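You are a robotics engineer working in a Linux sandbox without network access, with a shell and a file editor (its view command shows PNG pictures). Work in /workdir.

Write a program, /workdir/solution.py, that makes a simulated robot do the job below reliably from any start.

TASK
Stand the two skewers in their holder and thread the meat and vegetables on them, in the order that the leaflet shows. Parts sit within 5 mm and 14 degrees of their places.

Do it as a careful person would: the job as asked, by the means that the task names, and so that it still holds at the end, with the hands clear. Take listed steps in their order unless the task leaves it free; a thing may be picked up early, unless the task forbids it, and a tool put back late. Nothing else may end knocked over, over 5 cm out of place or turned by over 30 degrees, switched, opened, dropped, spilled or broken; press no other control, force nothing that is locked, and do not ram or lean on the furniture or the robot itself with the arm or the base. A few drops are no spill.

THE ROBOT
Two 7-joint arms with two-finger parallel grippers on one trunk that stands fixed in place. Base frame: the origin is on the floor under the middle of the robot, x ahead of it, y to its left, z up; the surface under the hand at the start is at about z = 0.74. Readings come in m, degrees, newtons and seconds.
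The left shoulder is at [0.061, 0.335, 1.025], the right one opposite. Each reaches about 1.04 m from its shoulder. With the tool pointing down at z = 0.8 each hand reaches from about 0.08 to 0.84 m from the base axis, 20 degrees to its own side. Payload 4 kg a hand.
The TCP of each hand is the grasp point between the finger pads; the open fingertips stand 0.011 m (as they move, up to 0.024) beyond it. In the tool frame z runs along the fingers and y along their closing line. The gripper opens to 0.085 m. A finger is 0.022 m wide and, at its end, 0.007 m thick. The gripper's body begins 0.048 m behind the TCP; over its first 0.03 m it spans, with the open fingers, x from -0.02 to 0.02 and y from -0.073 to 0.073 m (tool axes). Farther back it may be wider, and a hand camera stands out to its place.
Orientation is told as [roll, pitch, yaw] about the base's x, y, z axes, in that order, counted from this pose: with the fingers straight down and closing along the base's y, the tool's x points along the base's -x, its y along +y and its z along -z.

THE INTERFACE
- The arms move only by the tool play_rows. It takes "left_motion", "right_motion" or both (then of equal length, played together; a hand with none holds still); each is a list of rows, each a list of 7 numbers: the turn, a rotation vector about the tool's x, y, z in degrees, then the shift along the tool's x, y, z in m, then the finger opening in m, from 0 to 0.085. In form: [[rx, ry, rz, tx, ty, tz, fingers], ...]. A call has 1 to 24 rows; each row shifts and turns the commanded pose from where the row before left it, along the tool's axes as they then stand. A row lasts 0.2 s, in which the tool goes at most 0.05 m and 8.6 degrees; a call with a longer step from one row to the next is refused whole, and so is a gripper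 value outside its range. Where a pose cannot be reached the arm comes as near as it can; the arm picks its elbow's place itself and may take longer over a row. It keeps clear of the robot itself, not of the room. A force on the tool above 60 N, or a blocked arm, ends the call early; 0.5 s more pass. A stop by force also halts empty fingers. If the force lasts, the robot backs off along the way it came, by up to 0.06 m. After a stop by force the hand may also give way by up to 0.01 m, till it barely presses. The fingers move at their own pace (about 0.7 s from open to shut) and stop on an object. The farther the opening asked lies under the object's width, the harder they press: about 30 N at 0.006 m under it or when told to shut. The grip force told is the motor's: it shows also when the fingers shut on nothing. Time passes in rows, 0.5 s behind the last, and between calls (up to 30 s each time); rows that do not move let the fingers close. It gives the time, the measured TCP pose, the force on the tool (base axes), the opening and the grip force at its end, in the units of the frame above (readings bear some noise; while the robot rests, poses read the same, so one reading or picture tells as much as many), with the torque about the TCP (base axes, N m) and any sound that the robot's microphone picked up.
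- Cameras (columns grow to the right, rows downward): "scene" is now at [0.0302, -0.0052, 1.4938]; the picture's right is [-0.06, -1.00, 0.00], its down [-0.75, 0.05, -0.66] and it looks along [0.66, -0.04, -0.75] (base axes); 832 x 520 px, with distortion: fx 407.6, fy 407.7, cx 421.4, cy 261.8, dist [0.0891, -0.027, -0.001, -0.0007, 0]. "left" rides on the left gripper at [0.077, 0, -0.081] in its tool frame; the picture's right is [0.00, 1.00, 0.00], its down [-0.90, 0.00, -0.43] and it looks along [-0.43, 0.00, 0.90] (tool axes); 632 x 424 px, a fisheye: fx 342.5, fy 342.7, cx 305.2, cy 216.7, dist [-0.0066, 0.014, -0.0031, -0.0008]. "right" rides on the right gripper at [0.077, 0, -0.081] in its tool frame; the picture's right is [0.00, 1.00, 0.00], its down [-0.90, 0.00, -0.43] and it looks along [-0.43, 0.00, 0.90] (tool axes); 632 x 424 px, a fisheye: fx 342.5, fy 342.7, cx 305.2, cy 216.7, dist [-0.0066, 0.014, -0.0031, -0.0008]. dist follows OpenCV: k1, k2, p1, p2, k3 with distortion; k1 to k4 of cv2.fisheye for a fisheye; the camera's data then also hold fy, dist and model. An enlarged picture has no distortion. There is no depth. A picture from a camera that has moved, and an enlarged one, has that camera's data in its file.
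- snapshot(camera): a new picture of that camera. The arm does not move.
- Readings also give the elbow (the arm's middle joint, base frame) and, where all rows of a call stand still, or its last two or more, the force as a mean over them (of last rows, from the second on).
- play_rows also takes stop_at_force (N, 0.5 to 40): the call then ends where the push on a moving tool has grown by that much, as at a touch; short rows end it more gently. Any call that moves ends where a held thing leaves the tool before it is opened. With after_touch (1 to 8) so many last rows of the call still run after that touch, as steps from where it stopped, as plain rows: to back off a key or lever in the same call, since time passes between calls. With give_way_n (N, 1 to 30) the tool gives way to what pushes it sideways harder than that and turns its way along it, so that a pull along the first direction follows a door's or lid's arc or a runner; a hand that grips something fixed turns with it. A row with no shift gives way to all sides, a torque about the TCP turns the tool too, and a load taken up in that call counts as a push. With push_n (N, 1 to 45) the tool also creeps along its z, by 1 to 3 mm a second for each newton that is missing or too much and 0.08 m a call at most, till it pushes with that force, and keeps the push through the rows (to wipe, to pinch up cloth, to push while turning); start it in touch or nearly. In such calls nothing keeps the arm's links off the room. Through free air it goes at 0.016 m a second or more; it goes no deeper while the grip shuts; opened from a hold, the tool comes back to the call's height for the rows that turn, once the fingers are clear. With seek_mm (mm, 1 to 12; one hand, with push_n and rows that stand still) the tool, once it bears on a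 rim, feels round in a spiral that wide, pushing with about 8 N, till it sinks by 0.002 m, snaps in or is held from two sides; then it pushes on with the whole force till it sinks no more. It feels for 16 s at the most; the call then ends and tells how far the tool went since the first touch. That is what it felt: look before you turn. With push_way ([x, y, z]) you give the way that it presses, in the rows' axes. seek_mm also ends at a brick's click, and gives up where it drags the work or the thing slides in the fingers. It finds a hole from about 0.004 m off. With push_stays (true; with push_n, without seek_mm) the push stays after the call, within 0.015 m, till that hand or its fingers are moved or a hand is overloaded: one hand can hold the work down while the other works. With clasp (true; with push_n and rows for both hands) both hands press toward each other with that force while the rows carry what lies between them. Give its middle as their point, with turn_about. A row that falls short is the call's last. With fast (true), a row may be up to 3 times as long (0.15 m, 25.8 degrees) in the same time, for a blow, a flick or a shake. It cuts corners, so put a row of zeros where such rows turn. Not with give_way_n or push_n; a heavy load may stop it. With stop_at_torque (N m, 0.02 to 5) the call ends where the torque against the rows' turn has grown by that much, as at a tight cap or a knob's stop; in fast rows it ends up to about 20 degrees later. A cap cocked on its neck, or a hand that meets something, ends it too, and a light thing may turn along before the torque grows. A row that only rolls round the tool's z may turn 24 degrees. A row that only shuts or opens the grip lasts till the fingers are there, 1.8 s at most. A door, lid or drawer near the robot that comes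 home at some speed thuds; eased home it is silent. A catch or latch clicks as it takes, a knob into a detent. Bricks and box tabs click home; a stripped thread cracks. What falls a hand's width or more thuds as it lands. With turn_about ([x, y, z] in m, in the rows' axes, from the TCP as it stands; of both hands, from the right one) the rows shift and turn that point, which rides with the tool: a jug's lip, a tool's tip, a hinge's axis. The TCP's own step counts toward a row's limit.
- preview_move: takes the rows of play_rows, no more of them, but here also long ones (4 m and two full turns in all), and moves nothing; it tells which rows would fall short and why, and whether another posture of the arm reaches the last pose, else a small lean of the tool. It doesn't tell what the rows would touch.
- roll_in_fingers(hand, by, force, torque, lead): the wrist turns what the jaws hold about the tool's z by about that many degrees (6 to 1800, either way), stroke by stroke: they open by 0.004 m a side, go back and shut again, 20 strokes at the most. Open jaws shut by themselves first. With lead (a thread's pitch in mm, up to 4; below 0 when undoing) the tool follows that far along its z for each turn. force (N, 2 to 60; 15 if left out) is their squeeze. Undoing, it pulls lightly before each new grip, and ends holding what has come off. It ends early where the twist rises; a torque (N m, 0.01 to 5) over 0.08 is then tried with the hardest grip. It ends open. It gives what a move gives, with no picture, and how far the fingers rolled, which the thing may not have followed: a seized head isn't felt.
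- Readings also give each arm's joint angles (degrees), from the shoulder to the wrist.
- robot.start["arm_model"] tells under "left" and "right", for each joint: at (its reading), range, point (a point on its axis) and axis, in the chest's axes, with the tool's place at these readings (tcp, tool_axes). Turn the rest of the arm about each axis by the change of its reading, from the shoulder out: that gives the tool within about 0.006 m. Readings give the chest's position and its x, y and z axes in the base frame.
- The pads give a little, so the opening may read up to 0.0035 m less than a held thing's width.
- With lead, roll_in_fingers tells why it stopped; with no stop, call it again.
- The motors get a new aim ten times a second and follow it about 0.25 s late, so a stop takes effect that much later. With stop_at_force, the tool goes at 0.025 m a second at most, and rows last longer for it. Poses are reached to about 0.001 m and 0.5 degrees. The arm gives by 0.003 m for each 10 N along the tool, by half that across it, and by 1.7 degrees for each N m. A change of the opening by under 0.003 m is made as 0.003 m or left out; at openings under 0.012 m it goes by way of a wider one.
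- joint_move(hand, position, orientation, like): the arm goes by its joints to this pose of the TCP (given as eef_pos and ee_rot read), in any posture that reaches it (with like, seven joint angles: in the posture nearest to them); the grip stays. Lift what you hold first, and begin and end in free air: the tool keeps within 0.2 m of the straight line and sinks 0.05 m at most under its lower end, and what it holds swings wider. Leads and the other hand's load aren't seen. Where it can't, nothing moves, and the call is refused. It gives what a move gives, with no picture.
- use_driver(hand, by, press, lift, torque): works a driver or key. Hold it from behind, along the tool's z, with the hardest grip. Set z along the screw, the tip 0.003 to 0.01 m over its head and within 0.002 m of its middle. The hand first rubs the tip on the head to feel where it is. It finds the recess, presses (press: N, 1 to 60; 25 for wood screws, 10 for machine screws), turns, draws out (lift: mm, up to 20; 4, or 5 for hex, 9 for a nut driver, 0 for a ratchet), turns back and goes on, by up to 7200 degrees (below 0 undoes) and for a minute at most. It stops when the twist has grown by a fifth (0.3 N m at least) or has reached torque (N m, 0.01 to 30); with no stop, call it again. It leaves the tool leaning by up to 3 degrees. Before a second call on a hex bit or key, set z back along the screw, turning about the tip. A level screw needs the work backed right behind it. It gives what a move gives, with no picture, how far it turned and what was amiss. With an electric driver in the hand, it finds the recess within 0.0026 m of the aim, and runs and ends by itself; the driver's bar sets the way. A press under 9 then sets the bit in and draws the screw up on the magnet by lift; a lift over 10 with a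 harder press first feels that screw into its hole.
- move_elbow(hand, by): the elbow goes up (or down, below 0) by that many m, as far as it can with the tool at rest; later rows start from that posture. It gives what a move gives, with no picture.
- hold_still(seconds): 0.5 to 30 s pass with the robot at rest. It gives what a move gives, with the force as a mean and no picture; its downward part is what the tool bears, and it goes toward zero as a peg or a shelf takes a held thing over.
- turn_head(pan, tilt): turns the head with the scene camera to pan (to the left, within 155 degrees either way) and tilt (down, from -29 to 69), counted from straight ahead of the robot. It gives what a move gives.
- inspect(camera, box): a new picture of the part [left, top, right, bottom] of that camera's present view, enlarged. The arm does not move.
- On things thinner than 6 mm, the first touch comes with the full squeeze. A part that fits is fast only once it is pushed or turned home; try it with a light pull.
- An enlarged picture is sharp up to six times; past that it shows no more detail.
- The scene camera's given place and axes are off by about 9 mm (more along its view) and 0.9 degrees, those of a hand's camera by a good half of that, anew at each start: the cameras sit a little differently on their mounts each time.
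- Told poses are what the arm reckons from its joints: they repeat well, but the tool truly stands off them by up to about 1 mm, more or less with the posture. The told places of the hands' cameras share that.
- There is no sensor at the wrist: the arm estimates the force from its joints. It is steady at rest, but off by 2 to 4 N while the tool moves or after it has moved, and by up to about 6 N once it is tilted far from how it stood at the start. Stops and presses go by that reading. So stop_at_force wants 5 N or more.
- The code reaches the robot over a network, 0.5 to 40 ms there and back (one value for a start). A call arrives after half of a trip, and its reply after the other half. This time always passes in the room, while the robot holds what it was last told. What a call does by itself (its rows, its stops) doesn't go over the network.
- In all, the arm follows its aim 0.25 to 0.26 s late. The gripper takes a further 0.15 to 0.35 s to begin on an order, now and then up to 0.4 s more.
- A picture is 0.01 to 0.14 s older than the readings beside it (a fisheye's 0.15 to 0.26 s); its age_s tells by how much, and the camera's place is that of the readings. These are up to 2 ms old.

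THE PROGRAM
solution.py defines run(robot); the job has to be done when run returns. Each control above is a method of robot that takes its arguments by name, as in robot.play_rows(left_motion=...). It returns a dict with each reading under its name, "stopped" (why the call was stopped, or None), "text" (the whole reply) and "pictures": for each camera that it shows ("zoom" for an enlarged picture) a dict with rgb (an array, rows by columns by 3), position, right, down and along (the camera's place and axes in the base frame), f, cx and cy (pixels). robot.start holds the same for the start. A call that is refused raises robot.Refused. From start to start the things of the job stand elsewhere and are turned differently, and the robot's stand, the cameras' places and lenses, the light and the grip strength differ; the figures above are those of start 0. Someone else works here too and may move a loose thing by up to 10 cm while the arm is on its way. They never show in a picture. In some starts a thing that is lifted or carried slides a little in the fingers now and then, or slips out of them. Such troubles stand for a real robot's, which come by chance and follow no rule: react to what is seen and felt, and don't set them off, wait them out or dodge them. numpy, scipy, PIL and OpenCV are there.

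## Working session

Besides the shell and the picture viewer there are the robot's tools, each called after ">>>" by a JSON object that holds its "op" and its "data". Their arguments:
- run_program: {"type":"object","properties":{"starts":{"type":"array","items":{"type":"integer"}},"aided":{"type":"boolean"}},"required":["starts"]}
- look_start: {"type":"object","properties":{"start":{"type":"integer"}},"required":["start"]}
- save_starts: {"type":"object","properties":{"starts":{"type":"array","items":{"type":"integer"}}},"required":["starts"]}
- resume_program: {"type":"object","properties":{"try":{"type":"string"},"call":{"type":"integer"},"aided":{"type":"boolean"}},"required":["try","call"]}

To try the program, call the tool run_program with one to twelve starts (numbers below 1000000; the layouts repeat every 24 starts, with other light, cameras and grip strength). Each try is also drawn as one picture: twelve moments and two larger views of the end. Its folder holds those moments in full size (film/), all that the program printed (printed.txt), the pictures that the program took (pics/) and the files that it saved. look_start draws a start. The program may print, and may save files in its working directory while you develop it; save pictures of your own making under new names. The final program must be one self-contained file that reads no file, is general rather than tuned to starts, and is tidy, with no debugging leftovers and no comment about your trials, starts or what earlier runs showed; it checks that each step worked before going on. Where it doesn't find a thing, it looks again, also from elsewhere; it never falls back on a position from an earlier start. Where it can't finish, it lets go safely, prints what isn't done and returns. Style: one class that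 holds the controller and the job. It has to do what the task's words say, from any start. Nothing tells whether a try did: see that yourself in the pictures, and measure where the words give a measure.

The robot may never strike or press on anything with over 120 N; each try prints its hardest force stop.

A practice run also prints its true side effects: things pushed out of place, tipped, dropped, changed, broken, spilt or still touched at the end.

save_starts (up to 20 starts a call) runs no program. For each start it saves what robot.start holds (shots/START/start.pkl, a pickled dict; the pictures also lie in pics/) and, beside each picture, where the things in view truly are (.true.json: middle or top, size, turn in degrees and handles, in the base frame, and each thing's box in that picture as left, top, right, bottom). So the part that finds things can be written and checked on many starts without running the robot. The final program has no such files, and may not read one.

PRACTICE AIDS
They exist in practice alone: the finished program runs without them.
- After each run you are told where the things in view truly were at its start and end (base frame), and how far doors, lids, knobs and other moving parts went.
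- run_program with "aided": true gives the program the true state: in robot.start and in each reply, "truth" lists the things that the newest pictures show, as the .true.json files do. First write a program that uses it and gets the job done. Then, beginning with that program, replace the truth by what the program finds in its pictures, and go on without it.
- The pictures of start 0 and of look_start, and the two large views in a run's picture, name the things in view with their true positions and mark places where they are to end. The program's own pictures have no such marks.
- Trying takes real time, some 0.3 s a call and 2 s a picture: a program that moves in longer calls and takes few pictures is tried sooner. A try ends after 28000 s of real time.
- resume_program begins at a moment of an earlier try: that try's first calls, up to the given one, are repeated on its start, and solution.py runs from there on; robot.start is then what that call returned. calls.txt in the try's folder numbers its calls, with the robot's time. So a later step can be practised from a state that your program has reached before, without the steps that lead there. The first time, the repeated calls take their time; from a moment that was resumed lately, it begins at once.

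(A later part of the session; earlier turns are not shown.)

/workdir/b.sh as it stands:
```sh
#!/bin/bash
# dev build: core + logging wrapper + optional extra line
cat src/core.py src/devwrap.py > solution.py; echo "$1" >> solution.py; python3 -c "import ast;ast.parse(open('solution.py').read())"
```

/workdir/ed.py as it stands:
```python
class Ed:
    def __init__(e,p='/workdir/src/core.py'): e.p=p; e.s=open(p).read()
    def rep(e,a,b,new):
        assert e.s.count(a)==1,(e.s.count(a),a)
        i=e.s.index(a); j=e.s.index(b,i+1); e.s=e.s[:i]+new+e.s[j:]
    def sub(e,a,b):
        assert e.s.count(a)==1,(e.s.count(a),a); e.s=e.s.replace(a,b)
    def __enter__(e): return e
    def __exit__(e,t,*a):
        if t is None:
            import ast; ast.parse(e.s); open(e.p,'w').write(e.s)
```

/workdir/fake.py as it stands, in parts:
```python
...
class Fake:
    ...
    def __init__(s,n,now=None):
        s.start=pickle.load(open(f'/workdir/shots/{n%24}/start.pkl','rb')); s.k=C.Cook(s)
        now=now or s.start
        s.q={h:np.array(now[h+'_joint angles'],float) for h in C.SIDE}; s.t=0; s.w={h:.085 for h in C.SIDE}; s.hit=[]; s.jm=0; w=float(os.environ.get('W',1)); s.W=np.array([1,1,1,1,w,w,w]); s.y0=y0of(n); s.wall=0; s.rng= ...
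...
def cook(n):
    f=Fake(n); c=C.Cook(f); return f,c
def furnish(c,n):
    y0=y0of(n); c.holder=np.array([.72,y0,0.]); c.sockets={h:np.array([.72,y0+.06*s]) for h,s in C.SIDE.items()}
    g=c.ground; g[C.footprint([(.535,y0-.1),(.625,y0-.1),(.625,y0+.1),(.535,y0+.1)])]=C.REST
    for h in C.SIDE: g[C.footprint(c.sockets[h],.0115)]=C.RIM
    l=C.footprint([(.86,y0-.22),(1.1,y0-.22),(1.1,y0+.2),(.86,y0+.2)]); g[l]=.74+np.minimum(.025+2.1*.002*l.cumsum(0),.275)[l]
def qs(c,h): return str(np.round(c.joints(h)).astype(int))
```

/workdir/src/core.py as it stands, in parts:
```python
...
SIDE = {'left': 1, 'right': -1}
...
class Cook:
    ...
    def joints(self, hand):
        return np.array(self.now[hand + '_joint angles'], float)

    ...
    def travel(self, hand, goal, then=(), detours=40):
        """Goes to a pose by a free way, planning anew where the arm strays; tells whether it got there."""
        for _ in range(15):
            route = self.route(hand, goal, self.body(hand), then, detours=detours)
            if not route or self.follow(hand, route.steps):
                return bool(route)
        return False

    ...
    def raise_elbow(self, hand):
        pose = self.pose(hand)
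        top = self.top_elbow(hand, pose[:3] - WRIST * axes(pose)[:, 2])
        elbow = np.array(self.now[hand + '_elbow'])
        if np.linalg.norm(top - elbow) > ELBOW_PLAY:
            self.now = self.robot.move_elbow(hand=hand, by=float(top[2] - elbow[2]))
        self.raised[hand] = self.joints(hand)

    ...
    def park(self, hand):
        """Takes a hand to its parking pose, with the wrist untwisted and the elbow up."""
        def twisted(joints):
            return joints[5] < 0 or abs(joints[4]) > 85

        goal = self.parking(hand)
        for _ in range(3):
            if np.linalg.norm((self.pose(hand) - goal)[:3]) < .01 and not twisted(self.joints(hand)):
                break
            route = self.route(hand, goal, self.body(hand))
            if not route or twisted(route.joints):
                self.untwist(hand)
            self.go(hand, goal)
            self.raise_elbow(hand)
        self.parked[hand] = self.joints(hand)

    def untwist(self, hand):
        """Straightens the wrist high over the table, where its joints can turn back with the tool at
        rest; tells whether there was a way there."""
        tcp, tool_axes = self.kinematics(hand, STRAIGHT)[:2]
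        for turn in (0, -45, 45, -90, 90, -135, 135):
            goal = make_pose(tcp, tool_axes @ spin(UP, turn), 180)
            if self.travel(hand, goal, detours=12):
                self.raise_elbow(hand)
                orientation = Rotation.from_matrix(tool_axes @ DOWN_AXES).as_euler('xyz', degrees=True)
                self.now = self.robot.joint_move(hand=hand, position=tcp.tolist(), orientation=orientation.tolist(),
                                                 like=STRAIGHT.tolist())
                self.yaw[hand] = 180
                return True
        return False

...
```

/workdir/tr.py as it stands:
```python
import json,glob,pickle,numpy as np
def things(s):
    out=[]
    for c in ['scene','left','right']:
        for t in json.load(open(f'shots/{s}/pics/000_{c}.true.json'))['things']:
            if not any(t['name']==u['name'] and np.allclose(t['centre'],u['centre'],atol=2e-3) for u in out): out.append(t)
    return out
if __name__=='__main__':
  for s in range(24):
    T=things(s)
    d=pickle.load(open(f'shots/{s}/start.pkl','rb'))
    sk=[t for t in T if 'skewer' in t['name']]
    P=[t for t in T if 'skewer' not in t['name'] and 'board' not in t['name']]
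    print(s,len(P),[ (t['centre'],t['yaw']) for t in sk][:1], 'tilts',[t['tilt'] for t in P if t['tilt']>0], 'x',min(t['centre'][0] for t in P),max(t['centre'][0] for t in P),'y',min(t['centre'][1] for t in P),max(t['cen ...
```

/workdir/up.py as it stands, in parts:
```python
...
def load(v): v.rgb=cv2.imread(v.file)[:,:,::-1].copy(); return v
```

```bash
cd /workdir && head -90 runs/044_start111/out.txt | cut -c1-220
```

```text
0/0 > prepare
   elbow 1 left [131 -12 104  93  12  84 153] [0.122, 0.3819, 1.4381]
   mv 8 l 26 [670.0 320.0 1050.0|180 0 22] err [0.3 -0.1 0.5] q [156 -30 141  77  25  59 -16] ey 0.40 g 85.3 0.0 
   strayed
   mv 9 l 1 [670.0 320.0 1050.0|180 0 22] err [0.0 0.7 -0.4] q [155 -30 141  77  25  58 -16] ey 0.40 g 85.3 0.1 
   elbow 10 left [160 -28 150  76  18  57 -11] [0.2508, 0.3809, 1.397]
   mv 17 r 26 [670.0 -320.0 1050.0|180 0 22] err [0.4 0.5 0.6] q [ 14  27  22  76 -13  58   9] ey -0.29 g 85.3 0.1 
   pic 0 scene (520, 832)
   pic 1 scene (520, 832)
   mv 21 l 2 [670.0 390.0 1050.0|180 0 22] err [0.1 0.2 0.1] q [148 -30 143  76  20  58  -6] ey 0.42 g 85.3 0.0 
   mv 23 r 4 [670.0 -470.0 1050.0|180 0 22] err [-0.8 -0.5 -0.3] q [ -4  29  21  72 -21  60  28] ey -0.35 g 85.3 0.1 
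   pic 2 scene (518, 832)
   pic 3 scene (518, 832)
   mv 26 l 8 [667.9 224.8 948.7|127 0 37] err [-0.9 -0.2 0.6] q [138 -49 117  91  24  37  37] ey 0.53 g 85.3 0.1 
   mv 28 l 2 [667.4 183.4 923.4|113 0 41] err [0.5 0.2 -0.4] q [140 -59 113  87  25  40  49] ey 0.55 g 85.3 0.1 
   mv 29 l 2 [666.8 142.0 898.0|100 0 44] err [-0.4 0.4 -0.7] q [144 -69 108  79  26  49  61] ey 0.55 g 85.3 0.0 
   mv 30 l 3 [666.0 80.0 860.0|80 0 50] err [0.1 -0.4 -0.1] q [156 -82 103  59  27  68  80] ey 0.48 g 85.3 0.0 
   pic 4 left (424, 632)
   mv 32 l 2 [666.6 121.0 885.2|93 -0 46] err [-0.4 -0.1 0.2] q [148 -73 107  73  26  54  68] ey 0.53 g 85.3 0.1 
   mv 34 l 2 [667.1 162.4 910.6|107 -0 42] err [0.5 0.3 -0.2] q [142 -64 110  83  26  44  55] ey 0.55 g 85.3 0.0 
   mv 37 l 11 [670.0 390.0 1050.0|180 0 22] err [-1.3 0.5 -0.4] q [148 -30 142  76  20  58  -7] ey 0.43 g 85.3 0.0 
   elbow 38 left [153 -28 152  76  14  57  -2] [0.244, 0.403, 1.3957]
   mv 41 r 9 [616.0 -160.0 880.0|140 0 22] err [0.5 0.1 -1.1] q [ 52  46  43  86 -13  47 -54] ey -0.10 g 85.3 0.1 
   pic 5 right (424, 632)
   mv 43 r 7 [576.0 -100.0 900.0|180 0 5] err [0.4 -0.1 0.6] q [ 37  39  21  80 -13  58 -14] ey -0.17 g 85.3 0.2 
   pic 6 right (424, 632)
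   mv 46 r 9 [576.0 -120.0 880.0|235 0 20] err [-0.3 0.4 0.5] q [ 11  34  -6  97 -16  35  51] ey -0.29 g 85.3 0.1 
   pic 7 right (424, 632)
   mv 48 r 8 [666.0 -160.0 860.0|280 0 50] err [0.0 -0.6 -0.9] q [-19  69 -36  55 -17  73 107] ey -0.46 g 85.3 0.1 
   pic 8 right (424, 632)
   mv 51 r 8 [556.0 -140.0 890.0|300 0 0] err [0.4 0.0 0.4] q [ 10  40 -19  81  14  61  89] ey -0.29 g 85.3 0.2 
   pic 9 right (424, 632)
   mv 53 r 6 [556.0 -160.0 900.0|340 0 -10] err [-0.4 0.4 0.4] q [  7  35 -26  92  28  53 116] ey -0.31 g 85.3 0.1 
   pic 10 right (424, 632)
   mv 59 r 24 [670.0 -470.0 1050.0|180 0 22] err [1.8 -0.3 -1.5] q [-12  29   7  71 -12  59  22] ey -0.38 g 85.3 0.0 
TROUBLE too few views to calibrate the cameras
59/56 > recover
59/56 > prepare
   pic 11 scene (520, 832)
   pic 12 scene (520, 832)
   pic 13 scene (518, 832)
   pic 14 scene (518, 832)
   mv 68 l 10 [664.2 182.3 923.3|113 0 41] err [-1.0 0.4 -0.8] q [141 -56 117  88  18  39  54] ey 0.54 g 85.3 0.1 
   mv 70 l 5 [661.9 78.4 860.0|80 0 50] err [-0.1 -0.5 0.8] q [157 -79 108  60  21  66  83] ey 0.48 g 85.3 0.0 
   pic 15 left (424, 632)
   mv 72 l 2 [662.9 119.5 886.0|93 0 46] err [0.5 0.4 0.1] q [148 -71 110  74  21  53  71] ey 0.53 g 85.3 0.0 
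   mv 73 l 2 [664.0 161.1 911.3|107 0 43] err [-0.7 0.1 -0.5] q [143 -62 114  84  20  42  59] ey 0.54 g 85.3 0.0 
   mv 76 l 11 [670.0 390.0 1050.0|180 0 22] err [0.5 -0.9 1.2] q [149 -30 144  76  20  58  -6] ey 0.42 g 85.3 0.0 
   mv 79 r 9 [612.7 -152.2 880.0|140 0 22] err [0.2 0.4 -1.0] q [ 47  43  32  86  -1  46 -64] ey -0.12 g 85.3 0.1 
   pic 16 right (424, 632)
   mv 81 r 7 [588.9 -112.6 900.0|180 0 5] err [0.4 -0.8 0.6] q [ 28  39   8  78  -5  59 -19] ey -0.21 g 85.3 0.1 
   pic 17 right (424, 632)
   mv 84 r 9 [589.1 -106.5 880.0|235 0 20] err [-0.4 -0.2 0.3] q [  5  37 -18  93  -2  35  38] ey -0.31 g 85.3 0.0 
   pic 18 right (424, 632)
   mv 86 r 8 [671.8 -157.4 860.0|280 0 50] err [0.5 -0.1 -0.5] q [-22  73 -50  53  -2  72  99] ey -0.49 g 85.3 0.0 
   pic 19 right (424, 632)
   mv 89 r 8 [550.9 -125.4 890.0|300 0 0] err [-0.8 -0.1 0.8] q [  4  43 -34  81  25  64  79] ey -0.32 g 85.3 0.0 
   pic 20 right (424, 632)
   mv 91 r 6 [573.6 -142.0 900.0|340 0 -10] err [0.4 0.6 -0.2] q [  1  41 -39  86  39  60 108] ey -0.33 g 85.3 0.1 
   pic 21 right (424, 632)
   mv 97 r 24 [670.0 -470.0 1050.0|180 0 22] err [-0.3 -0.4 -1.0] q [-21  29  -9  71  -1  58  15] ey -0.41 g 85.3 0.2 
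TROUBLE too few views to calibrate the cameras
97/100 > recover
97/100 > prepare
   pic 22 scene (520, 832)
   pic 23 scene (520, 832)
   pic 24 scene (518, 832)
   pic 25 scene (518, 832)
   mv 106 l 8 [669.3 228.9 949.1|127 -0 37] err [-0.1 0.4 0.6] q [138 -49 118  90  21  37  40] ey 0.53 g 85.3 0.1 
   mv 107 l 2 [669.0 188.9 923.7|113 -0 41] err [0.1 0.2 -0.7] q [140 -59 113  86  24  41  50] ey 0.55 g 85.3 0.1 
   mv 108 l 2 [668.7 148.9 898.2|100 -0 44] err [-0.4 -0.7 -0.3] q [144 -69 108  79  26  49  62] ey 0.55 g 85.3 0.0 
   mv 110 l 3 [668.3 89.0 860.0|80 0 50] err [0.5 0.6 0.4] q [156 -82 104  58  26  69  81] ey 0.49 g 85.3 0.0 
   pic 26 left (424, 632)
   mv 112 l 2 [669.0 129.9 885.7|93 -0 46] err [0.4 0.2 0.2] q [147 -73 107  73  25  55  69] ey 0.53 g 85.3 0.1 
   mv 113 l 2 [669.1 170.2 911.0|107 -0 42] err [-0.3 -0.1 -0.8] q [142 -64 110  83  25  45  56] ey 0.55 g 85.3 0.1 
   mv 114 l 2 [669.3 210.6 936.2|120 -0 39] err [-0.1 0.2 0.8] q [138 -54 114  89  24  39  44] ey 0.54 g 85.3 0.0 
   mv 117 l 9 [670.0 392.0 1050.0|180 0 22] err [-1.2 -1.2 0.1] q [149 -30 143  76  20  58  -6] ey 0.42 g 85.3 0.1 
   mv 120 r 9 [631.4 -163.0 880.0|140 0 22] err [0.8 0.3 -0.6] q [ 36  42  16  82  12  48 -72] ey -0.17 g 85.3 0.1 
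   pic 27 right (424, 632)
   mv 122 r 7 [577.3 -100.6 900.0|180 0 5] err [0.4 -0.3 0.4] q [ 22  39  -6  79   7  58 -30] ey -0.24 g 85.3 0.1 
   pic 28 right (424, 632)
   mv 125 r 9 [589.8 -104.8 880.0|235 0 20] err [-0.4 0.6 0.2] q [ -3  40 -31  92  14  36  26] ey -0.35 g 85.3 0.0 
   pic 29 right (424, 632)
   mv 127 r 8 [670.3 -180.0 860.0|280 0 50] err [0.3 0.1 -0.5] q [-27  78 -64  52  12  74  93] ey -0.52 g 85.3 0.0 
   pic 30 right (424, 632)
   mv 130 r 8 [554.5 -131.2 890.0|300 0 0] err [-0.1 -0.3 1.0] q [ -4  48 -49  81  37  68  70] ey -0.36 g 85.3 0.0 
   pic 31 right (424, 632)
   mv 132 r 6 [564.0 -164.2 900.0|340 0 -10] err [0.3 -0.0 -0.2] q [ -9  45 -55  89  50  64 102] ey -0.39 g 85.3 0.1 
   pic 32 right (424, 632)
   mv 138 r 24 [670.0 -468.0 1050.0|180 0 22] err [0.1 0.6 0.5] q [-31  32 -27  70  12  59   6] ey -0.45 g 85.3 0.0 
```

>>> {"op": "save_starts", "data": {"starts": [111]}}

```text
shots/111: start.pkl, pics/000_scene.true.json, pics/000_right.true.json, pics/000_left.true.json
```

```bash
cd /workdir && cp src/core_042.py solution.py && python3 - <<'E'
import pickle,glob,re,numpy as np
for d in sorted(glob.glob('shots/*/start.pkl'),key=lambda s:int(s.split('/')[1])):
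    s=pickle.load(open(d,'rb')); print(d.split('/')[1],[np.round(s[h+'_joint angles']).astype(int).tolist() for h in('left','right')],np.round(s['left_eef_pos'],2),np.round(s['right_eef_pos'],2))
print(s['arm_model']['left']['range'],s['arm_model']['right']['range'])
n=0
for f in sorted(glob.glob('runs/*/out.txt')):
    q=[(m[1],m[2],list(map(int,m[3].split()))) for m in re.finditer(r'mv (\d+) (.) \d+ \[670.0 \S+ 1050.0\|180 -?0 22\].* q \[([^\]]*)\]',open(f).read())]
    n+=len(q); b=[x for x in q if x[2][1]<15 or abs(x[2][0])>70]
    if b: print(f,len(b),len(q),b[:2])
print(n)
E
```

```text
0 [[8, 33, -29, 72, 15, 79, 144], [-31, 40, -62, 80, 35, 80, 149]] [0.53 0.12 1.01] [ 0.55 -0.31  0.99]
1 [[-9, 14, -39, 87, 9, 83, 150], [1, 19, -36, 79, 11, 86, 143]] [0.42 0.19 1.09] [ 0.44 -0.14  1.09]
2 [[7, 20, -31, 81, 10, 82, 142], [-42, 39, -85, 92, 38, 86, 135]] [0.44 0.12 1.07] [ 0.46 -0.29  1.03]
3 [[-9, 19, -25, 91, 8, 72, 163], [-17, 32, -56, 81, 26, 81, 142]] [0.48 0.26 1.02] [ 0.5  -0.2   1.03]
4 [[19, 22, -20, 73, 8, 86, 142], [-43, 40, -86, 93, 40, 85, 134]] [0.45 0.08 1.08] [ 0.46 -0.29  1.02]
5 [[-12, 27, -42, 85, 18, 74, 149], [4, 19, -34, 79, 10, 85, 143]] [0.5  0.21 1.01] [ 0.44 -0.13  1.09]
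6 [[-23, 34, -68, 79, 32, 87, 138], [-29, 31, -65, 86, 28, 81, 143]] [0.5  0.21 1.05] [ 0.48 -0.25  1.03]
7 [[-3, 31, -40, 75, 20, 81, 144], [-34, 34, -71, 90, 32, 79, 140]] [0.52 0.16 1.03] [ 0.48 -0.26  1.01]
8 [[-2, 33, -40, 78, 21, 76, 142], [-37, 30, -75, 81, 29, 90, 144]] [0.52 0.15 1.  ] [ 0.47 -0.27  1.09]
9 [[-9, 11, -35, 86, 6, 84, 154], [13, 21, -26, 75, 9, 86, 142]] [0.41 0.2  1.1 ] [ 0.45 -0.1   1.09]
10 [[4, 13, -24, 83, 6, 84, 151], [-18, 19, -57, 85, 16, 85, 141]] [0.43 0.17 1.1 ] [ 0.42 -0.18  1.09]
11 [[-19, 31, -54, 87, 25, 75, 143], [-23, 13, -52, 88, 10, 84, 151]] [0.5  0.22 1.  ] [ 0.41 -0.21  1.1 ]
12 [[0, 30, -34, 76, 17, 79, 146], [-14, 17, -49, 88, 12, 81, 145]] [0.52 0.16 1.02] [ 0.42 -0.18  1.07]
13 [[8, 36, -34, 70, 19, 79, 140], [-30, 34, -68, 89, 32, 78, 139]] [0.54 0.1  1.  ] [ 0.48 -0.25  1.01]
14 [[-6, 32, -42, 81, 22, 75, 142], [-28, 27, -55, 92, 23, 73, 149]] [0.52 0.17 1.  ] [ 0.48 -0.26  1.  ]
15 [[-37, 28, -67, 89, 26, 80, 148], [-1, 34, -40, 77, 22, 77, 141]] [0.47 0.28 1.04] [ 0.52 -0.14  1.  ]
16 [[-32, 42, -76, 79, 41, 88, 140], [-1, 18, -38, 80, 11, 85, 144]] [0.53 0.28 1.02] [ 0.44 -0.15  1.09]
17 [[45, 20, -1, 81, 0, 79, 134], [27, 39, 69, 80, -36, 85, -140]] [0.38 0.   1.05] [ 0.55 -0.41  1.01]
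18 [[-9, 16, -41, 89, 10, 79, 147], [1, 33, -36, 77, 19, 76, 143]] [0.42 0.18 1.06] [ 0.52 -0.14  1.  ]
19 [[8, 33, -28, 74, 15, 77, 144], [-35, 40, -76, 85, 39, 84, 138]] [0.53 0.12 1.  ] [ 0.5  -0.28  1.02]
20 [[18, 22, -22, 71, 8, 88, 141], [-45, 39, -87, 93, 40, 86, 135]] [0.45 0.08 1.09] [ 0.46 -0.3   1.03]
21 [[-4, 33, -41, 80, 21, 76, 142], [-8, 18, -45, 82, 13, 84, 143]] [0.52 0.16 1.  ] [ 0.43 -0.16  1.09]
22 [[6, 33, -33, 72, 18, 79, 143], [-27, 33, -55, 86, 27, 76, 150]] [0.53 0.12 1.01] [ 0.52 -0.28  1.  ]
23 [[2, 31, -32, 77, 16, 76, 146], [-30, 34, -68, 88, 32, 79, 139]] [0.52 0.15 1.01] [ 0.49 -0.24  1.01]
111 [[128, -22, 89, 93, 22, 87, 140], [19, 23, -21, 76, 8, 82, 140]] [0.4  0.23 1.1 ] [ 0.45 -0.08  1.06]
[[-175.0, 175.0], [-126.0, 126.0], [-175.0, 175.0], [2.0, 145.0], [-175.0, 175.0], [-117.0, 117.0], [-175.0, 175.0]] [[-175.0, 175.0], [-126.0, 126.0], [-175.0, 175.0], [2.0, 145.0], [-175.0, 175.0], [-117.0, 117.0], [-175.0, 175.0]]
runs/044_start111/out.txt 19 37 [('8', 'l', [156, -30, 141, 77, 25, 59, -16]), ('9', 'l', [155, -30, 141, 77, 25, 58, -16])]
3333
```

>>> {"op": "save_starts", "data": {"starts": [1000,1001,1002,1003,1004,1005,1006,1007,1008,1009,1010,1011,1012,1013,1014,1015,1016,1017,1018,1019]}}

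```text
shots/1000: start.pkl, pics/000_scene.true.json, pics/000_right.true.json, pics/000_left.true.json
shots/1001: start.pkl, pics/000_scene.true.json, pics/000_right.true.json, pics/000_left.true.json
shots/1002: start.pkl, pics/000_scene.true.json, pics/000_right.true.json, pics/000_left.true.json
shots/1003: start.pkl, pics/000_scene.true.json, pics/000_right.true.json, pics/000_left.true.json
shots/1004: start.pkl, pics/000_scene.true.json, pics/000_right.true.json, pics/000_left.true.json
shots/1005: start.pkl, pics/000_scene.true.json, pics/000_right.true.json, pics/000_left.true.json
shots/1006: start.pkl, pics/000_scene.true.json, pics/000_right.true.json, pics/000_left.true.json
shots/1007: start.pkl, pics/000_scene.true.json, pics/000_right.true.json, pics/000_left.true.json
shots/1008: start.pkl, pics/000_scene.true.json, pics/000_right.true.json, pics/000_left.true.json
shots/1009: start.pkl, pics/000_scene.true.json, pics/000_right.true.json, pics/000_left.true.json
shots/1010: start.pkl, pics/000_scene.true.json, pics/000_right.true.json, pics/000_left.true.json
shots/1011: start.pkl, pics/000_scene.true.json, pics/000_right.true.json, pics/000_left.true.json
shots/1012: start.pkl, pics/000_scene.true.json, pics/000_right.true.json, pics/000_left.true.json
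shots/1013: start.pkl, pics/000_scene.true.json, pics/000_right.true.json, pics/000_left.true.json
shots/1014: start.pkl, pics/000_scene.true.json, pics/000_right.true.json, pics/000_left.true.json
shots/1015: start.pkl, pics/000_scene.true.json, pics/000_right.true.json, pics/000_left.true.json
shots/1016: start.pkl, pics/000_scene.true.json, pics/000_right.true.json, pics/000_left.true.json
shots/1017: start.pkl, pics/000_scene.true.json, pics/000_right.true.json, pics/000_left.true.json
shots/1018: start.pkl, pics/000_scene.true.json, pics/000_right.true.json, pics/000_left.true.json
shots/1019: start.pkl, pics/000_scene.true.json, pics/000_right.true.json, pics/000_left.true.json
```

>>> {"op": "save_starts", "data": {"starts": [1020,1021,1022,1023,1024,1025,1026,1027,1028,1029,1030,1031,1032,1033,1034,1035,1036,1037,1038,1039]}}

```text
shots/1020: start.pkl, pics/000_scene.true.json, pics/000_right.true.json, pics/000_left.true.json
shots/1021: start.pkl, pics/000_scene.true.json, pics/000_right.true.json, pics/000_left.true.json
shots/1022: start.pkl, pics/000_scene.true.json, pics/000_right.true.json, pics/000_left.true.json
shots/1023: start.pkl, pics/000_scene.true.json, pics/000_right.true.json, pics/000_left.true.json
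shots/1024: start.pkl, pics/000_scene.true.json, pics/000_right.true.json, pics/000_left.true.json
shots/1025: start.pkl, pics/000_scene.true.json, pics/000_right.true.json, pics/000_left.true.json
shots/1026: start.pkl, pics/000_scene.true.json, pics/000_right.true.json, pics/000_left.true.json
shots/1027: start.pkl, pics/000_scene.true.json, pics/000_right.true.json, pics/000_left.true.json
shots/1028: start.pkl, pics/000_scene.true.json, pics/000_right.true.json, pics/000_left.true.json
shots/1029: start.pkl, pics/000_scene.true.json, pics/000_right.true.json, pics/000_left.true.json
shots/1030: start.pkl, pics/000_scene.true.json, pics/000_right.true.json, pics/000_left.true.json
shots/1031: start.pkl, pics/000_scene.true.json, pics/000_right.true.json, pics/000_left.true.json
shots/1032: start.pkl, pics/000_scene.true.json, pics/000_right.true.json, pics/000_left.true.json
shots/1033: start.pkl, pics/000_scene.true.json, pics/000_right.true.json, pics/000_left.true.json
shots/1034: start.pkl, pics/000_scene.true.json, pics/000_right.true.json, pics/000_left.true.json
shots/1035: start.pkl, pics/000_scene.true.json, pics/000_right.true.json, pics/000_left.true.json
shots/1036: start.pkl, pics/000_scene.true.json, pics/000_right.true.json, pics/000_left.true.json
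shots/1037: start.pkl, pics/000_scene.true.json, pics/000_right.true.json, pics/000_left.true.json
shots/1038: start.pkl, pics/000_scene.true.json, pics/000_right.true.json, pics/000_left.true.json
shots/1039: start.pkl, pics/000_scene.true.json, pics/000_right.true.json, pics/000_left.true.json
```

>>> {"op": "save_starts", "data": {"starts": [1040,1041,1042,1043,1044,1045,1046,1047,1048,1049,1050,1051,1052,1053,1054,1055,1056,1057,1058,1059]}}

```text
shots/1040: start.pkl, pics/000_scene.true.json, pics/000_right.true.json, pics/000_left.true.json
shots/1041: start.pkl, pics/000_scene.true.json, pics/000_right.true.json, pics/000_left.true.json
shots/1042: start.pkl, pics/000_scene.true.json, pics/000_right.true.json, pics/000_left.true.json
shots/1043: start.pkl, pics/000_scene.true.json, pics/000_right.true.json, pics/000_left.true.json
shots/1044: start.pkl, pics/000_scene.true.json, pics/000_right.true.json, pics/000_left.true.json
shots/1045: start.pkl, pics/000_scene.true.json, pics/000_right.true.json, pics/000_left.true.json
shots/1046: start.pkl, pics/000_scene.true.json, pics/000_right.true.json, pics/000_left.true.json
shots/1047: start.pkl, pics/000_scene.true.json, pics/000_right.true.json, pics/000_left.true.json
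shots/1048: start.pkl, pics/000_scene.true.json, pics/000_right.true.json, pics/000_left.true.json
shots/1049: start.pkl, pics/000_scene.true.json, pics/000_right.true.json, pics/000_left.true.json
shots/1050: start.pkl, pics/000_scene.true.json, pics/000_right.true.json, pics/000_left.true.json
shots/1051: start.pkl, pics/000_scene.true.json, pics/000_right.true.json, pics/000_left.true.json
shots/1052: start.pkl, pics/000_scene.true.json, pics/000_right.true.json, pics/000_left.true.json
shots/1053: start.pkl, pics/000_scene.true.json, pics/000_right.true.json, pics/000_left.true.json
shots/1054: start.pkl, pics/000_scene.true.json, pics/000_right.true.json, pics/000_left.true.json
shots/1055: start.pkl, pics/000_scene.true.json, pics/000_right.true.json, pics/000_left.true.json
shots/1056: start.pkl, pics/000_scene.true.json, pics/000_right.true.json, pics/000_left.true.json
shots/1057: start.pkl, pics/000_scene.true.json, pics/000_right.true.json, pics/000_left.true.json
shots/1058: start.pkl, pics/000_scene.true.json, pics/000_right.true.json, pics/000_left.true.json
shots/1059: start.pkl, pics/000_scene.true.json, pics/000_right.true.json, pics/000_left.true.json
```

>>> {"op": "save_starts", "data": {"starts": [1060,1061,1062,1063,1064,1065,1066,1067,1068,1069,1070,1071,1072,1073,1074,1075,1076,1077,1078,1079]}}

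```text
shots/1060: start.pkl, pics/000_scene.true.json, pics/000_right.true.json, pics/000_left.true.json
shots/1061: start.pkl, pics/000_scene.true.json, pics/000_right.true.json, pics/000_left.true.json
shots/1062: start.pkl, pics/000_scene.true.json, pics/000_right.true.json, pics/000_left.true.json
shots/1063: start.pkl, pics/000_scene.true.json, pics/000_right.true.json, pics/000_left.true.json
shots/1064: start.pkl, pics/000_scene.true.json, pics/000_right.true.json, pics/000_left.true.json
shots/1065: start.pkl, pics/000_scene.true.json, pics/000_right.true.json, pics/000_left.true.json
shots/1066: start.pkl, pics/000_scene.true.json, pics/000_right.true.json, pics/000_left.true.json
shots/1067: start.pkl, pics/000_scene.true.json, pics/000_right.true.json, pics/000_left.true.json
shots/1068: start.pkl, pics/000_scene.true.json, pics/000_right.true.json, pics/000_left.true.json
shots/1069: start.pkl, pics/000_scene.true.json, pics/000_right.true.json, pics/000_left.true.json
shots/1070: start.pkl, pics/000_scene.true.json, pics/000_right.true.json, pics/000_left.true.json
shots/1071: start.pkl, pics/000_scene.true.json, pics/000_right.true.json, pics/000_left.true.json
shots/1072: start.pkl, pics/000_scene.true.json, pics/000_right.true.json, pics/000_left.true.json
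shots/1073: start.pkl, pics/000_scene.true.json, pics/000_right.true.json, pics/000_left.true.json
shots/1074: start.pkl, pics/000_scene.true.json, pics/000_right.true.json, pics/000_left.true.json
shots/1075: start.pkl, pics/000_scene.true.json, pics/000_right.true.json, pics/000_left.true.json
shots/1076: start.pkl, pics/000_scene.true.json, pics/000_right.true.json, pics/000_left.true.json
shots/1077: start.pkl, pics/000_scene.true.json, pics/000_right.true.json, pics/000_left.true.json
shots/1078: start.pkl, pics/000_scene.true.json, pics/000_right.true.json, pics/000_left.true.json
shots/1079: start.pkl, pics/000_scene.true.json, pics/000_right.true.json, pics/000_left.true.json
```

>>> {"op": "save_starts", "data": {"starts": [1080,1081,1082,1083,1084,1085,1086,1087,1088,1089,1090,1091,1092,1093,1094,1095,1096,1097,1098,1099]}}

```text
shots/1080: start.pkl, pics/000_scene.true.json, pics/000_right.true.json, pics/000_left.true.json
shots/1081: start.pkl, pics/000_scene.true.json, pics/000_right.true.json, pics/000_left.true.json
shots/1082: start.pkl, pics/000_scene.true.json, pics/000_right.true.json, pics/000_left.true.json
shots/1083: start.pkl, pics/000_scene.true.json, pics/000_right.true.json, pics/000_left.true.json
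shots/1084: start.pkl, pics/000_scene.true.json, pics/000_right.true.json, pics/000_left.true.json
shots/1085: start.pkl, pics/000_scene.true.json, pics/000_right.true.json, pics/000_left.true.json
shots/1086: start.pkl, pics/000_scene.true.json, pics/000_right.true.json, pics/000_left.true.json
shots/1087: start.pkl, pics/000_scene.true.json, pics/000_right.true.json, pics/000_left.true.json
shots/1088: start.pkl, pics/000_scene.true.json, pics/000_right.true.json, pics/000_left.true.json
shots/1089: start.pkl, pics/000_scene.true.json, pics/000_right.true.json, pics/000_left.true.json
shots/1090: start.pkl, pics/000_scene.true.json, pics/000_right.true.json, pics/000_left.true.json
shots/1091: start.pkl, pics/000_scene.true.json, pics/000_right.true.json, pics/000_left.true.json
shots/1092: start.pkl, pics/000_scene.true.json, pics/000_right.true.json, pics/000_left.true.json
shots/1093: start.pkl, pics/000_scene.true.json, pics/000_right.true.json, pics/000_left.true.json
shots/1094: start.pkl, pics/000_scene.true.json, pics/000_right.true.json, pics/000_left.true.json
shots/1095: start.pkl, pics/000_scene.true.json, pics/000_right.true.json, pics/000_left.true.json
shots/1096: start.pkl, pics/000_scene.true.json, pics/000_right.true.json, pics/000_left.true.json
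shots/1097: start.pkl, pics/000_scene.true.json, pics/000_right.true.json, pics/000_left.true.json
shots/1098: start.pkl, pics/000_scene.true.json, pics/000_right.true.json, pics/000_left.true.json
shots/1099: start.pkl, pics/000_scene.true.json, pics/000_right.true.json, pics/000_left.true.json
```

```bash
cd /workdir && python3 - <<'E'
import pickle,glob,re,numpy as np
Q=[]
for d in sorted(glob.glob('shots/*/start.pkl'),key=lambda s:int(s.split('/')[1])):
    s=pickle.load(open(d,'rb'))
    for h in('left','right'):
        q=np.round(s[h+'_joint angles']).astype(int); Q.append(q)
        if q[1]<10 or abs(q[0])>50 or abs(q[2])>92 or abs(q[4])>45 or q[5]<60 or q[6]<125: print(d.split('/')[1],h,q.tolist(),np.round(s[h+'_eef_pos'],2),np.round(s[h+'_elbow'],2))
Q=np.array(Q); print(len(Q),Q.min(0),Q.max(0))
E
cat all.sh; ls *.py
```

```text
17 right [27, 39, 69, 80, -36, 85, -140] [ 0.55 -0.41  1.01] [ 0.3  -0.21  1.35]
111 left [128, -22, 89, 93, 22, 87, 140] [0.4  0.23 1.1 ] [0.16 0.44 1.42]
1001 right [-1, 33, 38, 77, -20, 77, -140] [ 0.53 -0.53  1.  ] [ 0.29 -0.34  1.38]
1004 right [29, 22, 56, 88, -19, 80, -152] [ 0.48 -0.4   1.05] [ 0.21 -0.26  1.41]
1010 right [119, -39, 77, 95, 38, 94, 138] [ 0.43 -0.34  1.07] [ 0.2  -0.55  1.35]
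1025 right [39, 16, 69, 92, -15, 82, -149] [ 0.43 -0.41  1.07] [ 0.16 -0.26  1.43]
1034 right [122, -41, 78, 96, 40, 93, 135] [ 0.43 -0.33  1.06] [ 0.22 -0.56  1.34]
1047 left [132, -44, 97, 91, 44, 85, 143] [0.51 0.34 1.  ] [0.26 0.54 1.33]
1049 right [118, -37, 77, 92, 37, 96, 140] [ 0.42 -0.34  1.09] [ 0.19 -0.55  1.36]
1071 left [13, 27, 36, 85, -16, 73, -155] [0.53 0.41 0.99] [0.25 0.29 1.4 ]
1073 right [4, 23, 41, 87, -15, 76, -142] [ 0.47 -0.51  1.02] [ 0.23 -0.32  1.41]
1074 left [134, -44, 78, 86, 44, 101, 130] [0.46 0.29 1.09] [0.27 0.53 1.33]
1082 right [24, 31, 52, 78, -24, 82, -153] [ 0.55 -0.39  1.03] [ 0.27 -0.25  1.38]
1095 left [41, 28, 67, 93, -26, 76, -150] [0.49 0.35 1.01] [0.22 0.2  1.4 ]
1097 right [121, -36, 83, 94, 35, 91, 141] [ 0.43 -0.33  1.07] [ 0.19 -0.53  1.37]
250 [ -49  -44  -90   64  -36   71 -155] [134  42  97  96  44 101 163]
#!/bin/bash
export OMP_NUM_THREADS=1 OPENBLAS_NUM_THREADS=1
printf "%s\n" "$@" | xargs -P2 -I{} sh -c 'timeout 400 python3 oracle.py {} 2>&1 | grep -v "^Both" | uniq -c | tail -8 | cut -c1-200 > v/res{}.txt'
for n in "$@"; do cat v/res$n.txt; done
cal1.py
cal2.py
cal3.py
cal4.py
col.py
data.py
dbg.py
e1.py
e2.py
e3.py
e30.py
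e31.py
e32.py
e33.py
e34.py
ed.py
ex.py
exp1.py
fake.py
fuzz.py
g1.py
g2.py
geo.py
gp.py
jd.py
jd2.py
jd3.py
kin.py
lf0.py
lf1.py
lf2.py
lf3.py
mm.py
mont.py
oracle.py
pc1.py
pc2.py
pc3.py
pc4.py
room.py
rs.py
so1.py
solution.py
stress.py
sv1.py
sw.py
t1.py
t10.py
t11.py
t111.py
t12.py
t13.py
t14.py
t15.py
t16.py
t2.py
t20.py
t21.py
t22.py
t23.py
t24.py
t25.py
t26.py
t3.py
t30.py
t31.py
t32.py
t33.py
t34.py
t35.py
t36.py
t37.py
t38.py
t4.py
t5.py
t6.py
t7.py
t8.py
t9.py
t90.py
t93.py
t93b.py
tr.py
up.py
vw.py
```

```bash
cd /workdir && python3 - <<'E'
from ed import *
with Ed() as e:
    e.sub('''        """Takes a hand to its parking pose, with the wrist untwisted and the elbow up."""
        def twisted(joints):
            return joints[5] < 0 or abs(joints[4]) > 85
''','''        """Takes a hand to its parking pose, with shoulder and wrist untwisted and the elbow up."""
        def twisted(joints):
            return joints[1] < 0 or joints[5] < 0 or abs(joints[4]) > 85
''')
    e.sub('''        """Straightens the wrist high over the table, where its joints can turn back with the tool at
        rest; tells whether there was a way there."""''','''        """Straightens the wrist high over the table, where the arm's joints can turn back with the tool
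        at rest; tells whether there was a way there."""''')
E
sed -i "s#s.start=pickle.load(open(f'/workdir/shots/{n%24}/start.pkl','rb'))#s.start=pickle.load(open(f'/workdir/shots/{n if os.path.exists(f\"/workdir/shots/{n}\") else n%24}/start.pkl','rb'))#" fake.py; python3 --version; grep -n "shots" fake.py
cat > tflip.py <<'E'
from fake import *
import sys
def trial(n,verbose=False):
    f,c=cook(n); out=[]
    for h in C.SIDE: c.raise_elbow(h)
    for h in C.SIDE: c.park(h)
    a=[qs(c,h) for h in C.SIDE]
    furnish(c,n)
    for h in C.SIDE: c.park(h)
    for hand,side in C.SIDE.items():
        k=0
        for x,y,z,yaw,tilt in C.TOUR:
            x,y=c.holder[:2]+(x,y*side)
            k+=c.travel(hand,np.array([x,y,C.TABLE+z,180+yaw*side,0,tilt]),detours=4)
        c.park(hand); out.append(k)
    if verbose or min(out)<6 or f.hit or f.wall>.6: print(n,out,a,'jm',f.jm,'hit',len(f.hit),'wall %.2f'%f.wall,'t %.0f'%f.t,flush=True)
for n in sys.argv[1:]:
    try: trial(int(n),len(sys.argv)<20)
    except RuntimeError as e: print(n,'ERR',e)
E
OMP_NUM_THREADS=1 python3 tflip.py 111 1010 1034 1047 1049 1074 1097 1001 1025 1071 1095 0
```

```text
Python 3.13.15
12:        s.start=pickle.load(open(f'/workdir/shots/{n if os.path.exists(f"/workdir/shots/{n}") else n%24}/start.pkl','rb')); s.k=C.Cook(s)
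111 [6, 6] ['[ 2 26  1 76  0 56 -1]', '[ 15  27  23  76 -14  57   9]'] jm 1 hit 0 wall 0.51 t 72
1010 [6, 6] ['[11 26 16 76 -9 57  6]', '[ 2 26  1 76  0 56 -1]'] jm 1 hit 0 wall 0.52 t 72
1034 [6, 6] ['[ 18  27  28  76 -17  58  11]', '[ 2 26  1 76  0 56 -1]'] jm 1 hit 0 wall 0.49 t 74
1047 [6, 6] ['[ 2 26  1 76  0 56 -1]', '[ 17  27  26  76 -15  57  10]'] jm 1 hit 0 wall 0.52 t 74
1049 [6, 6] ['[ 18  27  27  76 -16  58  11]', '[ 2 26  1 76  0 56 -1]'] jm 1 hit 0 wall 0.50 t 75
1074 [6, 6] ['[ 2 26  1 76  0 56 -1]', '[ 8 26 12 76 -7 56  4]'] jm 1 hit 0 wall 0.51 t 74
1097 [6, 6] ['[ 18  27  27  76 -16  58  11]', '[ 2 26  1 76  0 56 -1]'] jm 1 hit 0 wall 0.50 t 75
1001 [6, 6] ['[ 14  27  21  76 -12  57   8]', '[-11  28 -20  75  13  57 -10]'] jm 0 hit 0 wall 0.52 t 62
1025 [6, 6] ['[ 18  27  27  76 -17  58  11]', '[ 8 26 11 76 -6 56  4]'] jm 0 hit 0 wall 0.50 t 62
1071 [6, 6] ['[ -9  27 -16  75  11  57  -8]', '[ 9 26 13 76 -7 56  4]'] jm 0 hit 0 wall 0.53 t 63
1095 [6, 6] ['[-2 27 -6 75  4 56 -4]', '[ 14  27  21  76 -13  57   8]'] jm 0 hit 0 wall 0.52 t 61
0 [6, 6] ['[10 26 14 76 -8 56  5]', '[ 14  27  22  76 -13  57   8]'] jm 0 hit 0 wall 0.51 t 59
```

```bash
cd /workdir && ./b.sh "_OPT['stop']=lambda s: bool(s.sockets)" && (OMP_NUM_THREADS=1 timeout 500 python3 tflip.py $(seq 1000 1099) > v/flip.txt 2>&1; cat v/flip.txt; echo done)
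```

```text
done
```

>>> {"op": "run_program", "data": {"starts": [111,1010,1047,1074,1097], "aided": true}}

```text
start 111: the program ran to its end; ended at 84 s after 49 calls; force stops 0; side effects: none; picture: runs/051_start111/film.png
truly, at the start (base frame, m): beech-handled skewer middle [0.556, -0.053, 0.759], turned 180.0 degrees; beech-handled skewer middle [0.604, -0.053, 0.759], turned -180.0 degrees; lamb cube middle [0.639, 0.177, 0.766], turned 35.0 degrees; onion chunk middle [0.739, -0.03, 0.755], turned -111.0 degrees; lamb cube middle [0.687, 0.273, 0.766], turned 88.0 degrees; pepper chunk middle [0.501, -0.219, 0.75], turned -97.0 degrees; lamb cube middle [0.693, 0.405, 0.754], turned 69.0 degrees; chicken cube middle [0.574, 0.096, 0.754], turned -91.0 degrees; pepper chunk middle [0.787, -0.385, 0.762], turned 84.0 degrees; chicken cube middle [0.753, 0.302, 0.765], turned 160.0 degrees; small tomato middle [0.599, -0.426, 0.766], turned 21.0 degrees; chicken cube middle [0.719, 0.045, 0.76], turned -124.0 degrees; white prep board middle [0.649, 0.227, 0.746], turned -97.0 degrees
truly, at the end (base frame, m): beech-handled skewer middle [0.556, -0.053, 0.759], turned 180.0 degrees; beech-handled skewer middle [0.604, -0.053, 0.759], turned -180.0 degrees; lamb cube middle [0.639, 0.177, 0.766], turned 35.0 degrees; onion chunk middle [0.739, -0.03, 0.755], turned -111.0 degrees; lamb cube middle [0.687, 0.273, 0.766], turned 88.0 degrees; pepper chunk middle [0.501, -0.219, 0.75], turned -97.0 degrees; lamb cube middle [0.693, 0.405, 0.754], turned 69.0 degrees; chicken cube middle [0.574, 0.096, 0.754], turned -91.0 degrees; pepper chunk middle [0.787, -0.385, 0.762], turned 84.0 degrees; chicken cube middle [0.753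, 0.302, 0.765], turned 160.0 degrees; small tomato middle [0.599, -0.426, 0.766], turned 21.0 degrees; chicken cube middle [0.719, 0.045, 0.76], turned -124.0 degrees; blue prep board middle [0.701, -0.364, 0.746], turned -88.0 degrees; white prep board middle [0.649, 0.227, 0.746], turned -97.0 degrees
t 84 real 122 pics 19 standing 0 threaded [0, 0] []

start 1010: the program ran to its end; ended at 86 s after 50 calls; force stops 0; side effects: none; picture: runs/051_start1010/film.png
truly, at the start (base frame, m): beech-handled skewer middle [0.556, -0.153, 0.759], turned 180.0 degrees; beech-handled skewer middle [0.604, -0.153, 0.759], turned -180.0 degrees; lamb cube middle [0.519, 0.167, 0.754], turned 25.0 degrees; onion chunk middle [0.619, -0.534, 0.761], turned -165.0 degrees; lamb cube middle [0.682, -0.026, 0.757], turned -92.0 degrees; pepper chunk middle [0.603, -0.396, 0.762], turned -64.0 degrees; lamb cube middle [0.503, -0.005, 0.754], turned 173.0 degrees; chicken cube middle [0.691, -0.113, 0.76], turned 157.0 degrees; pepper chunk middle [0.554, -0.562, 0.755], turned -133.0 degrees; chicken cube middle [0.835, 0.114, 0.754], turned 163.0 degrees; small tomato middle [0.659, -0.253, 0.754], turned -167.0 degrees; chicken cube middle [0.61, 0.071, 0.765], turned 107.0 degrees; white prep board middle [0.691, 0.138, 0.746], turned -90.0 degrees; blue prep board middle [0.637, -0.434, 0.746], turned -93.0 degrees
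truly, at the end (base frame, m): beech-handled skewer middle [0.556, -0.153, 0.759], turned 180.0 degrees; beech-handled skewer middle [0.604, -0.153, 0.759], turned -180.0 degrees; lamb cube middle [0.519, 0.167, 0.754], turned 25.0 degrees; onion chunk middle [0.619, -0.534, 0.761], turned -165.0 degrees; lamb cube middle [0.682, -0.026, 0.757], turned -92.0 degrees; pepper chunk middle [0.603, -0.396, 0.762], turned -64.0 degrees; lamb cube middle [0.503, -0.005, 0.754], turned 173.0 degrees; chicken cube middle [0.691, -0.113, 0.76], turned 157.0 degrees; pepper chunk middle [0.554, -0.562, 0.755], turned -133.0 degrees; chicken cube middle [0.835, 0.114, 0.754], turned 163.0 degrees; small tomato middle [0.659, -0.253, 0.754], turned -167.0 degrees; chicken cube middle [0.61, 0.071, 0.765], turned 107.0 degrees; white prep board middle [0.691, 0.138, 0.746], turned -90.0 degrees; blue prep board middle [0.637, -0.434, 0.746], turned -93.0 degrees
t 86 real 114 pics 19 standing 0 threaded [0, 0] []

start 1047: the program ran to its end; ended at 79 s after 49 calls; force stops 0; side effects: none; picture: runs/051_start1047/film.png
truly, at the start (base frame, m): beech-handled skewer middle [0.556, -0.053, 0.759], turned 180.0 degrees; beech-handled skewer middle [0.604, -0.053, 0.759], turned -180.0 degrees; lamb cube middle [0.639, 0.177, 0.766], turned 35.0 degrees; onion chunk middle [0.739, -0.03, 0.755], turned -111.0 degrees; lamb cube middle [0.687, 0.273, 0.766], turned 88.0 degrees; pepper chunk middle [0.501, -0.219, 0.75], turned -97.0 degrees; lamb cube middle [0.693, 0.405, 0.754], turned 69.0 degrees; chicken cube middle [0.574, 0.096, 0.754], turned -91.0 degrees; pepper chunk middle [0.787, -0.385, 0.762], turned 84.0 degrees; chicken cube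 middle [0.753, 0.302, 0.765], turned 160.0 degrees; small tomato middle [0.599, -0.426, 0.766], turned 21.0 degrees; chicken cube middle [0.719, 0.045, 0.76], turned -124.0 degrees; white prep board middle [0.649, 0.227, 0.746], turned -97.0 degrees; blue prep board middle [0.701, -0.364, 0.746], turned -88.0 degrees
truly, at the end (base frame, m): beech-handled skewer middle [0.556, -0.053, 0.759], turned 180.0 degrees; beech-handled skewer middle [0.604, -0.053, 0.759], turned -180.0 degrees; lamb cube middle [0.639, 0.177, 0.766], turned 35.0 degrees; onion chunk middle [0.739, -0.03, 0.755], turned -111.0 degrees; lamb cube middle [0.687, 0.273, 0.766], turned 88.0 degrees; pepper chunk middle [0.501, -0.219, 0.75], turned -97.0 degrees; lamb cube middle [0.693, 0.405, 0.754], turned 69.0 degrees; chicken cube middle [0.574, 0.096, 0.754], turned -91.0 degrees; pepper chunk middle [0.787, -0.385, 0.762], turned 84.0 degrees; chicken cube middle [0.753, 0.302, 0.765], turned 160.0 degrees; small tomato middle [0.599, -0.426, 0.766], turned 21.0 degrees; chicken cube middle [0.719, 0.045, 0.76], turned -124.0 degrees; blue prep board middle [0.701, -0.364, 0.746], turned -88.0 degrees; white prep board middle [0.649, 0.227, 0.746], turned -97.0 degrees
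t 79 real 121 pics 19 standing 0 threaded [0, 0] []

start 1074: the program ran to its end; ended at 79 s after 49 calls; force stops 0; side effects: none; picture: runs/051_start1074/film.png
truly, at the start (base frame, m): beech-handled skewer middle [0.556, -0.053, 0.759], turned 180.0 degrees; beech-handled skewer middle [0.604, -0.053, 0.759], turned -180.0 degrees; lamb cube middle [0.51, 0.195, 0.754], turned 162.0 degrees; onion chunk middle [0.537, -0.327, 0.749], turned -167.0 degrees; lamb cube middle [0.749, 0.027, 0.76], turned -33.0 degrees; pepper chunk middle [0.624, -0.346, 0.762], turned -115.0 degrees; lamb cube middle [0.774, 0.387, 0.766], turned 120.0 degrees; chicken cube middle [0.731, 0.135, 0.754], turned 87.0 degrees; pepper chunk middle [0.704, -0.491, 0.762], turned -54.0 degrees; chicken cube middle [0.524, 0.299, 0.755], turned 103.0 degrees; small tomato middle [0.805, -0.41, 0.766], turned -9.0 degrees; chicken cube middle [0.693, 0.34, 0.765], turned -59.0 degrees; white prep board middle [0.686, 0.272, 0.746], turned -87.0 degrees
truly, at the end (base frame, m): beech-handled skewer middle [0.556, -0.053, 0.759], turned 180.0 degrees; beech-handled skewer middle [0.604, -0.053, 0.759], turned -180.0 degrees; lamb cube middle [0.51, 0.195, 0.754], turned 162.0 degrees; onion chunk middle [0.537, -0.327, 0.749], turned -167.0 degrees; lamb cube middle [0.749, 0.027, 0.76], turned -33.0 degrees; pepper chunk middle [0.624, -0.346, 0.762], turned -115.0 degrees; lamb cube middle [0.774, 0.387, 0.766], turned 120.0 degrees; chicken cube middle [0.731, 0.135, 0.754], turned 87.0 degrees; pepper chunk middle [0.704, -0.491, 0.762], turned -54.0 degrees; chicken cube middle [0.524, 0.299, 0.755], turned 103.0 degrees; small tomato middle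 [0.805, -0.41, 0.766], turned -9.0 degrees; chicken cube middle [0.693, 0.34, 0.765], turned -59.0 degrees; blue prep board middle [0.697, -0.388, 0.746], turned -92.0 degrees; white prep board middle [0.686, 0.272, 0.746], turned -87.0 degrees
t 79 real 120 pics 19 standing 0 threaded [0, 0] []

start 1097: the program ran to its end; ended at 79 s after 49 calls; force stops 0; side effects: none; picture: runs/051_start1097/film.png
truly, at the start (base frame, m): beech-handled skewer middle [0.556, -0.203, 0.759], turned 180.0 degrees; beech-handled skewer middle [0.604, -0.203, 0.759], turned -180.0 degrees; lamb cube middle [0.65, 0.229, 0.754], turned -132.0 degrees; onion chunk middle [0.675, -0.544, 0.761], turned -77.0 degrees; lamb cube middle [0.734, 0.237, 0.754], turned -112.0 degrees; pepper chunk middle [0.78, -0.492, 0.762], turned -139.0 degrees; lamb cube middle [0.634, -0.055, 0.757], turned -138.0 degrees; chicken cube middle [0.676, -0.059, 0.755], turned 10.0 degrees; pepper chunk middle [0.772, -0.39, 0.75], turned -163.0 degrees; chicken cube middle [0.744, -0.184, 0.76], turned 24.0 degrees; small tomato middle [0.59, -0.585, 0.766], turned 136.0 degrees; chicken cube middle [0.501, 0.1, 0.753], turned 3.0 degrees; white prep board middle [0.685, 0.09, 0.746], turned -90.0 degrees; blue prep board middle [0.678, -0.51, 0.746], turned -106.0 degrees
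truly, at the end (base frame, m): beech-handled skewer middle [0.556, -0.203, 0.759], turned 180.0 degrees; beech-handled skewer middle [0.604, -0.203, 0.759], turned -180.0 degrees; lamb cube middle [0.65, 0.229, 0.754], turned -132.0 degrees; onion chunk middle [0.675, -0.544, 0.761], turned -77.0 degrees; lamb cube middle [0.734, 0.237, 0.754], turned -112.0 degrees; pepper chunk middle [0.78, -0.492, 0.762], turned -139.0 degrees; lamb cube middle [0.634, -0.055, 0.757], turned -138.0 degrees; chicken cube middle [0.676, -0.059, 0.755], turned 10.0 degrees; pepper chunk middle [0.772, -0.39, 0.75], turned -163.0 degrees; chicken cube middle [0.744, -0.184, 0.76], turned 24.0 degrees; small tomato middle [0.59, -0.585, 0.766], turned 136.0 degrees; chicken cube middle [0.501, 0.1, 0.753], turned 3.0 degrees; blue prep board middle [0.678, -0.51, 0.746], turned -106.0 degrees; white prep board middle [0.685, 0.09, 0.746], turned -90.0 degrees
t 79 real 120 pics 19 standing 0 threaded [0, 0] []
```

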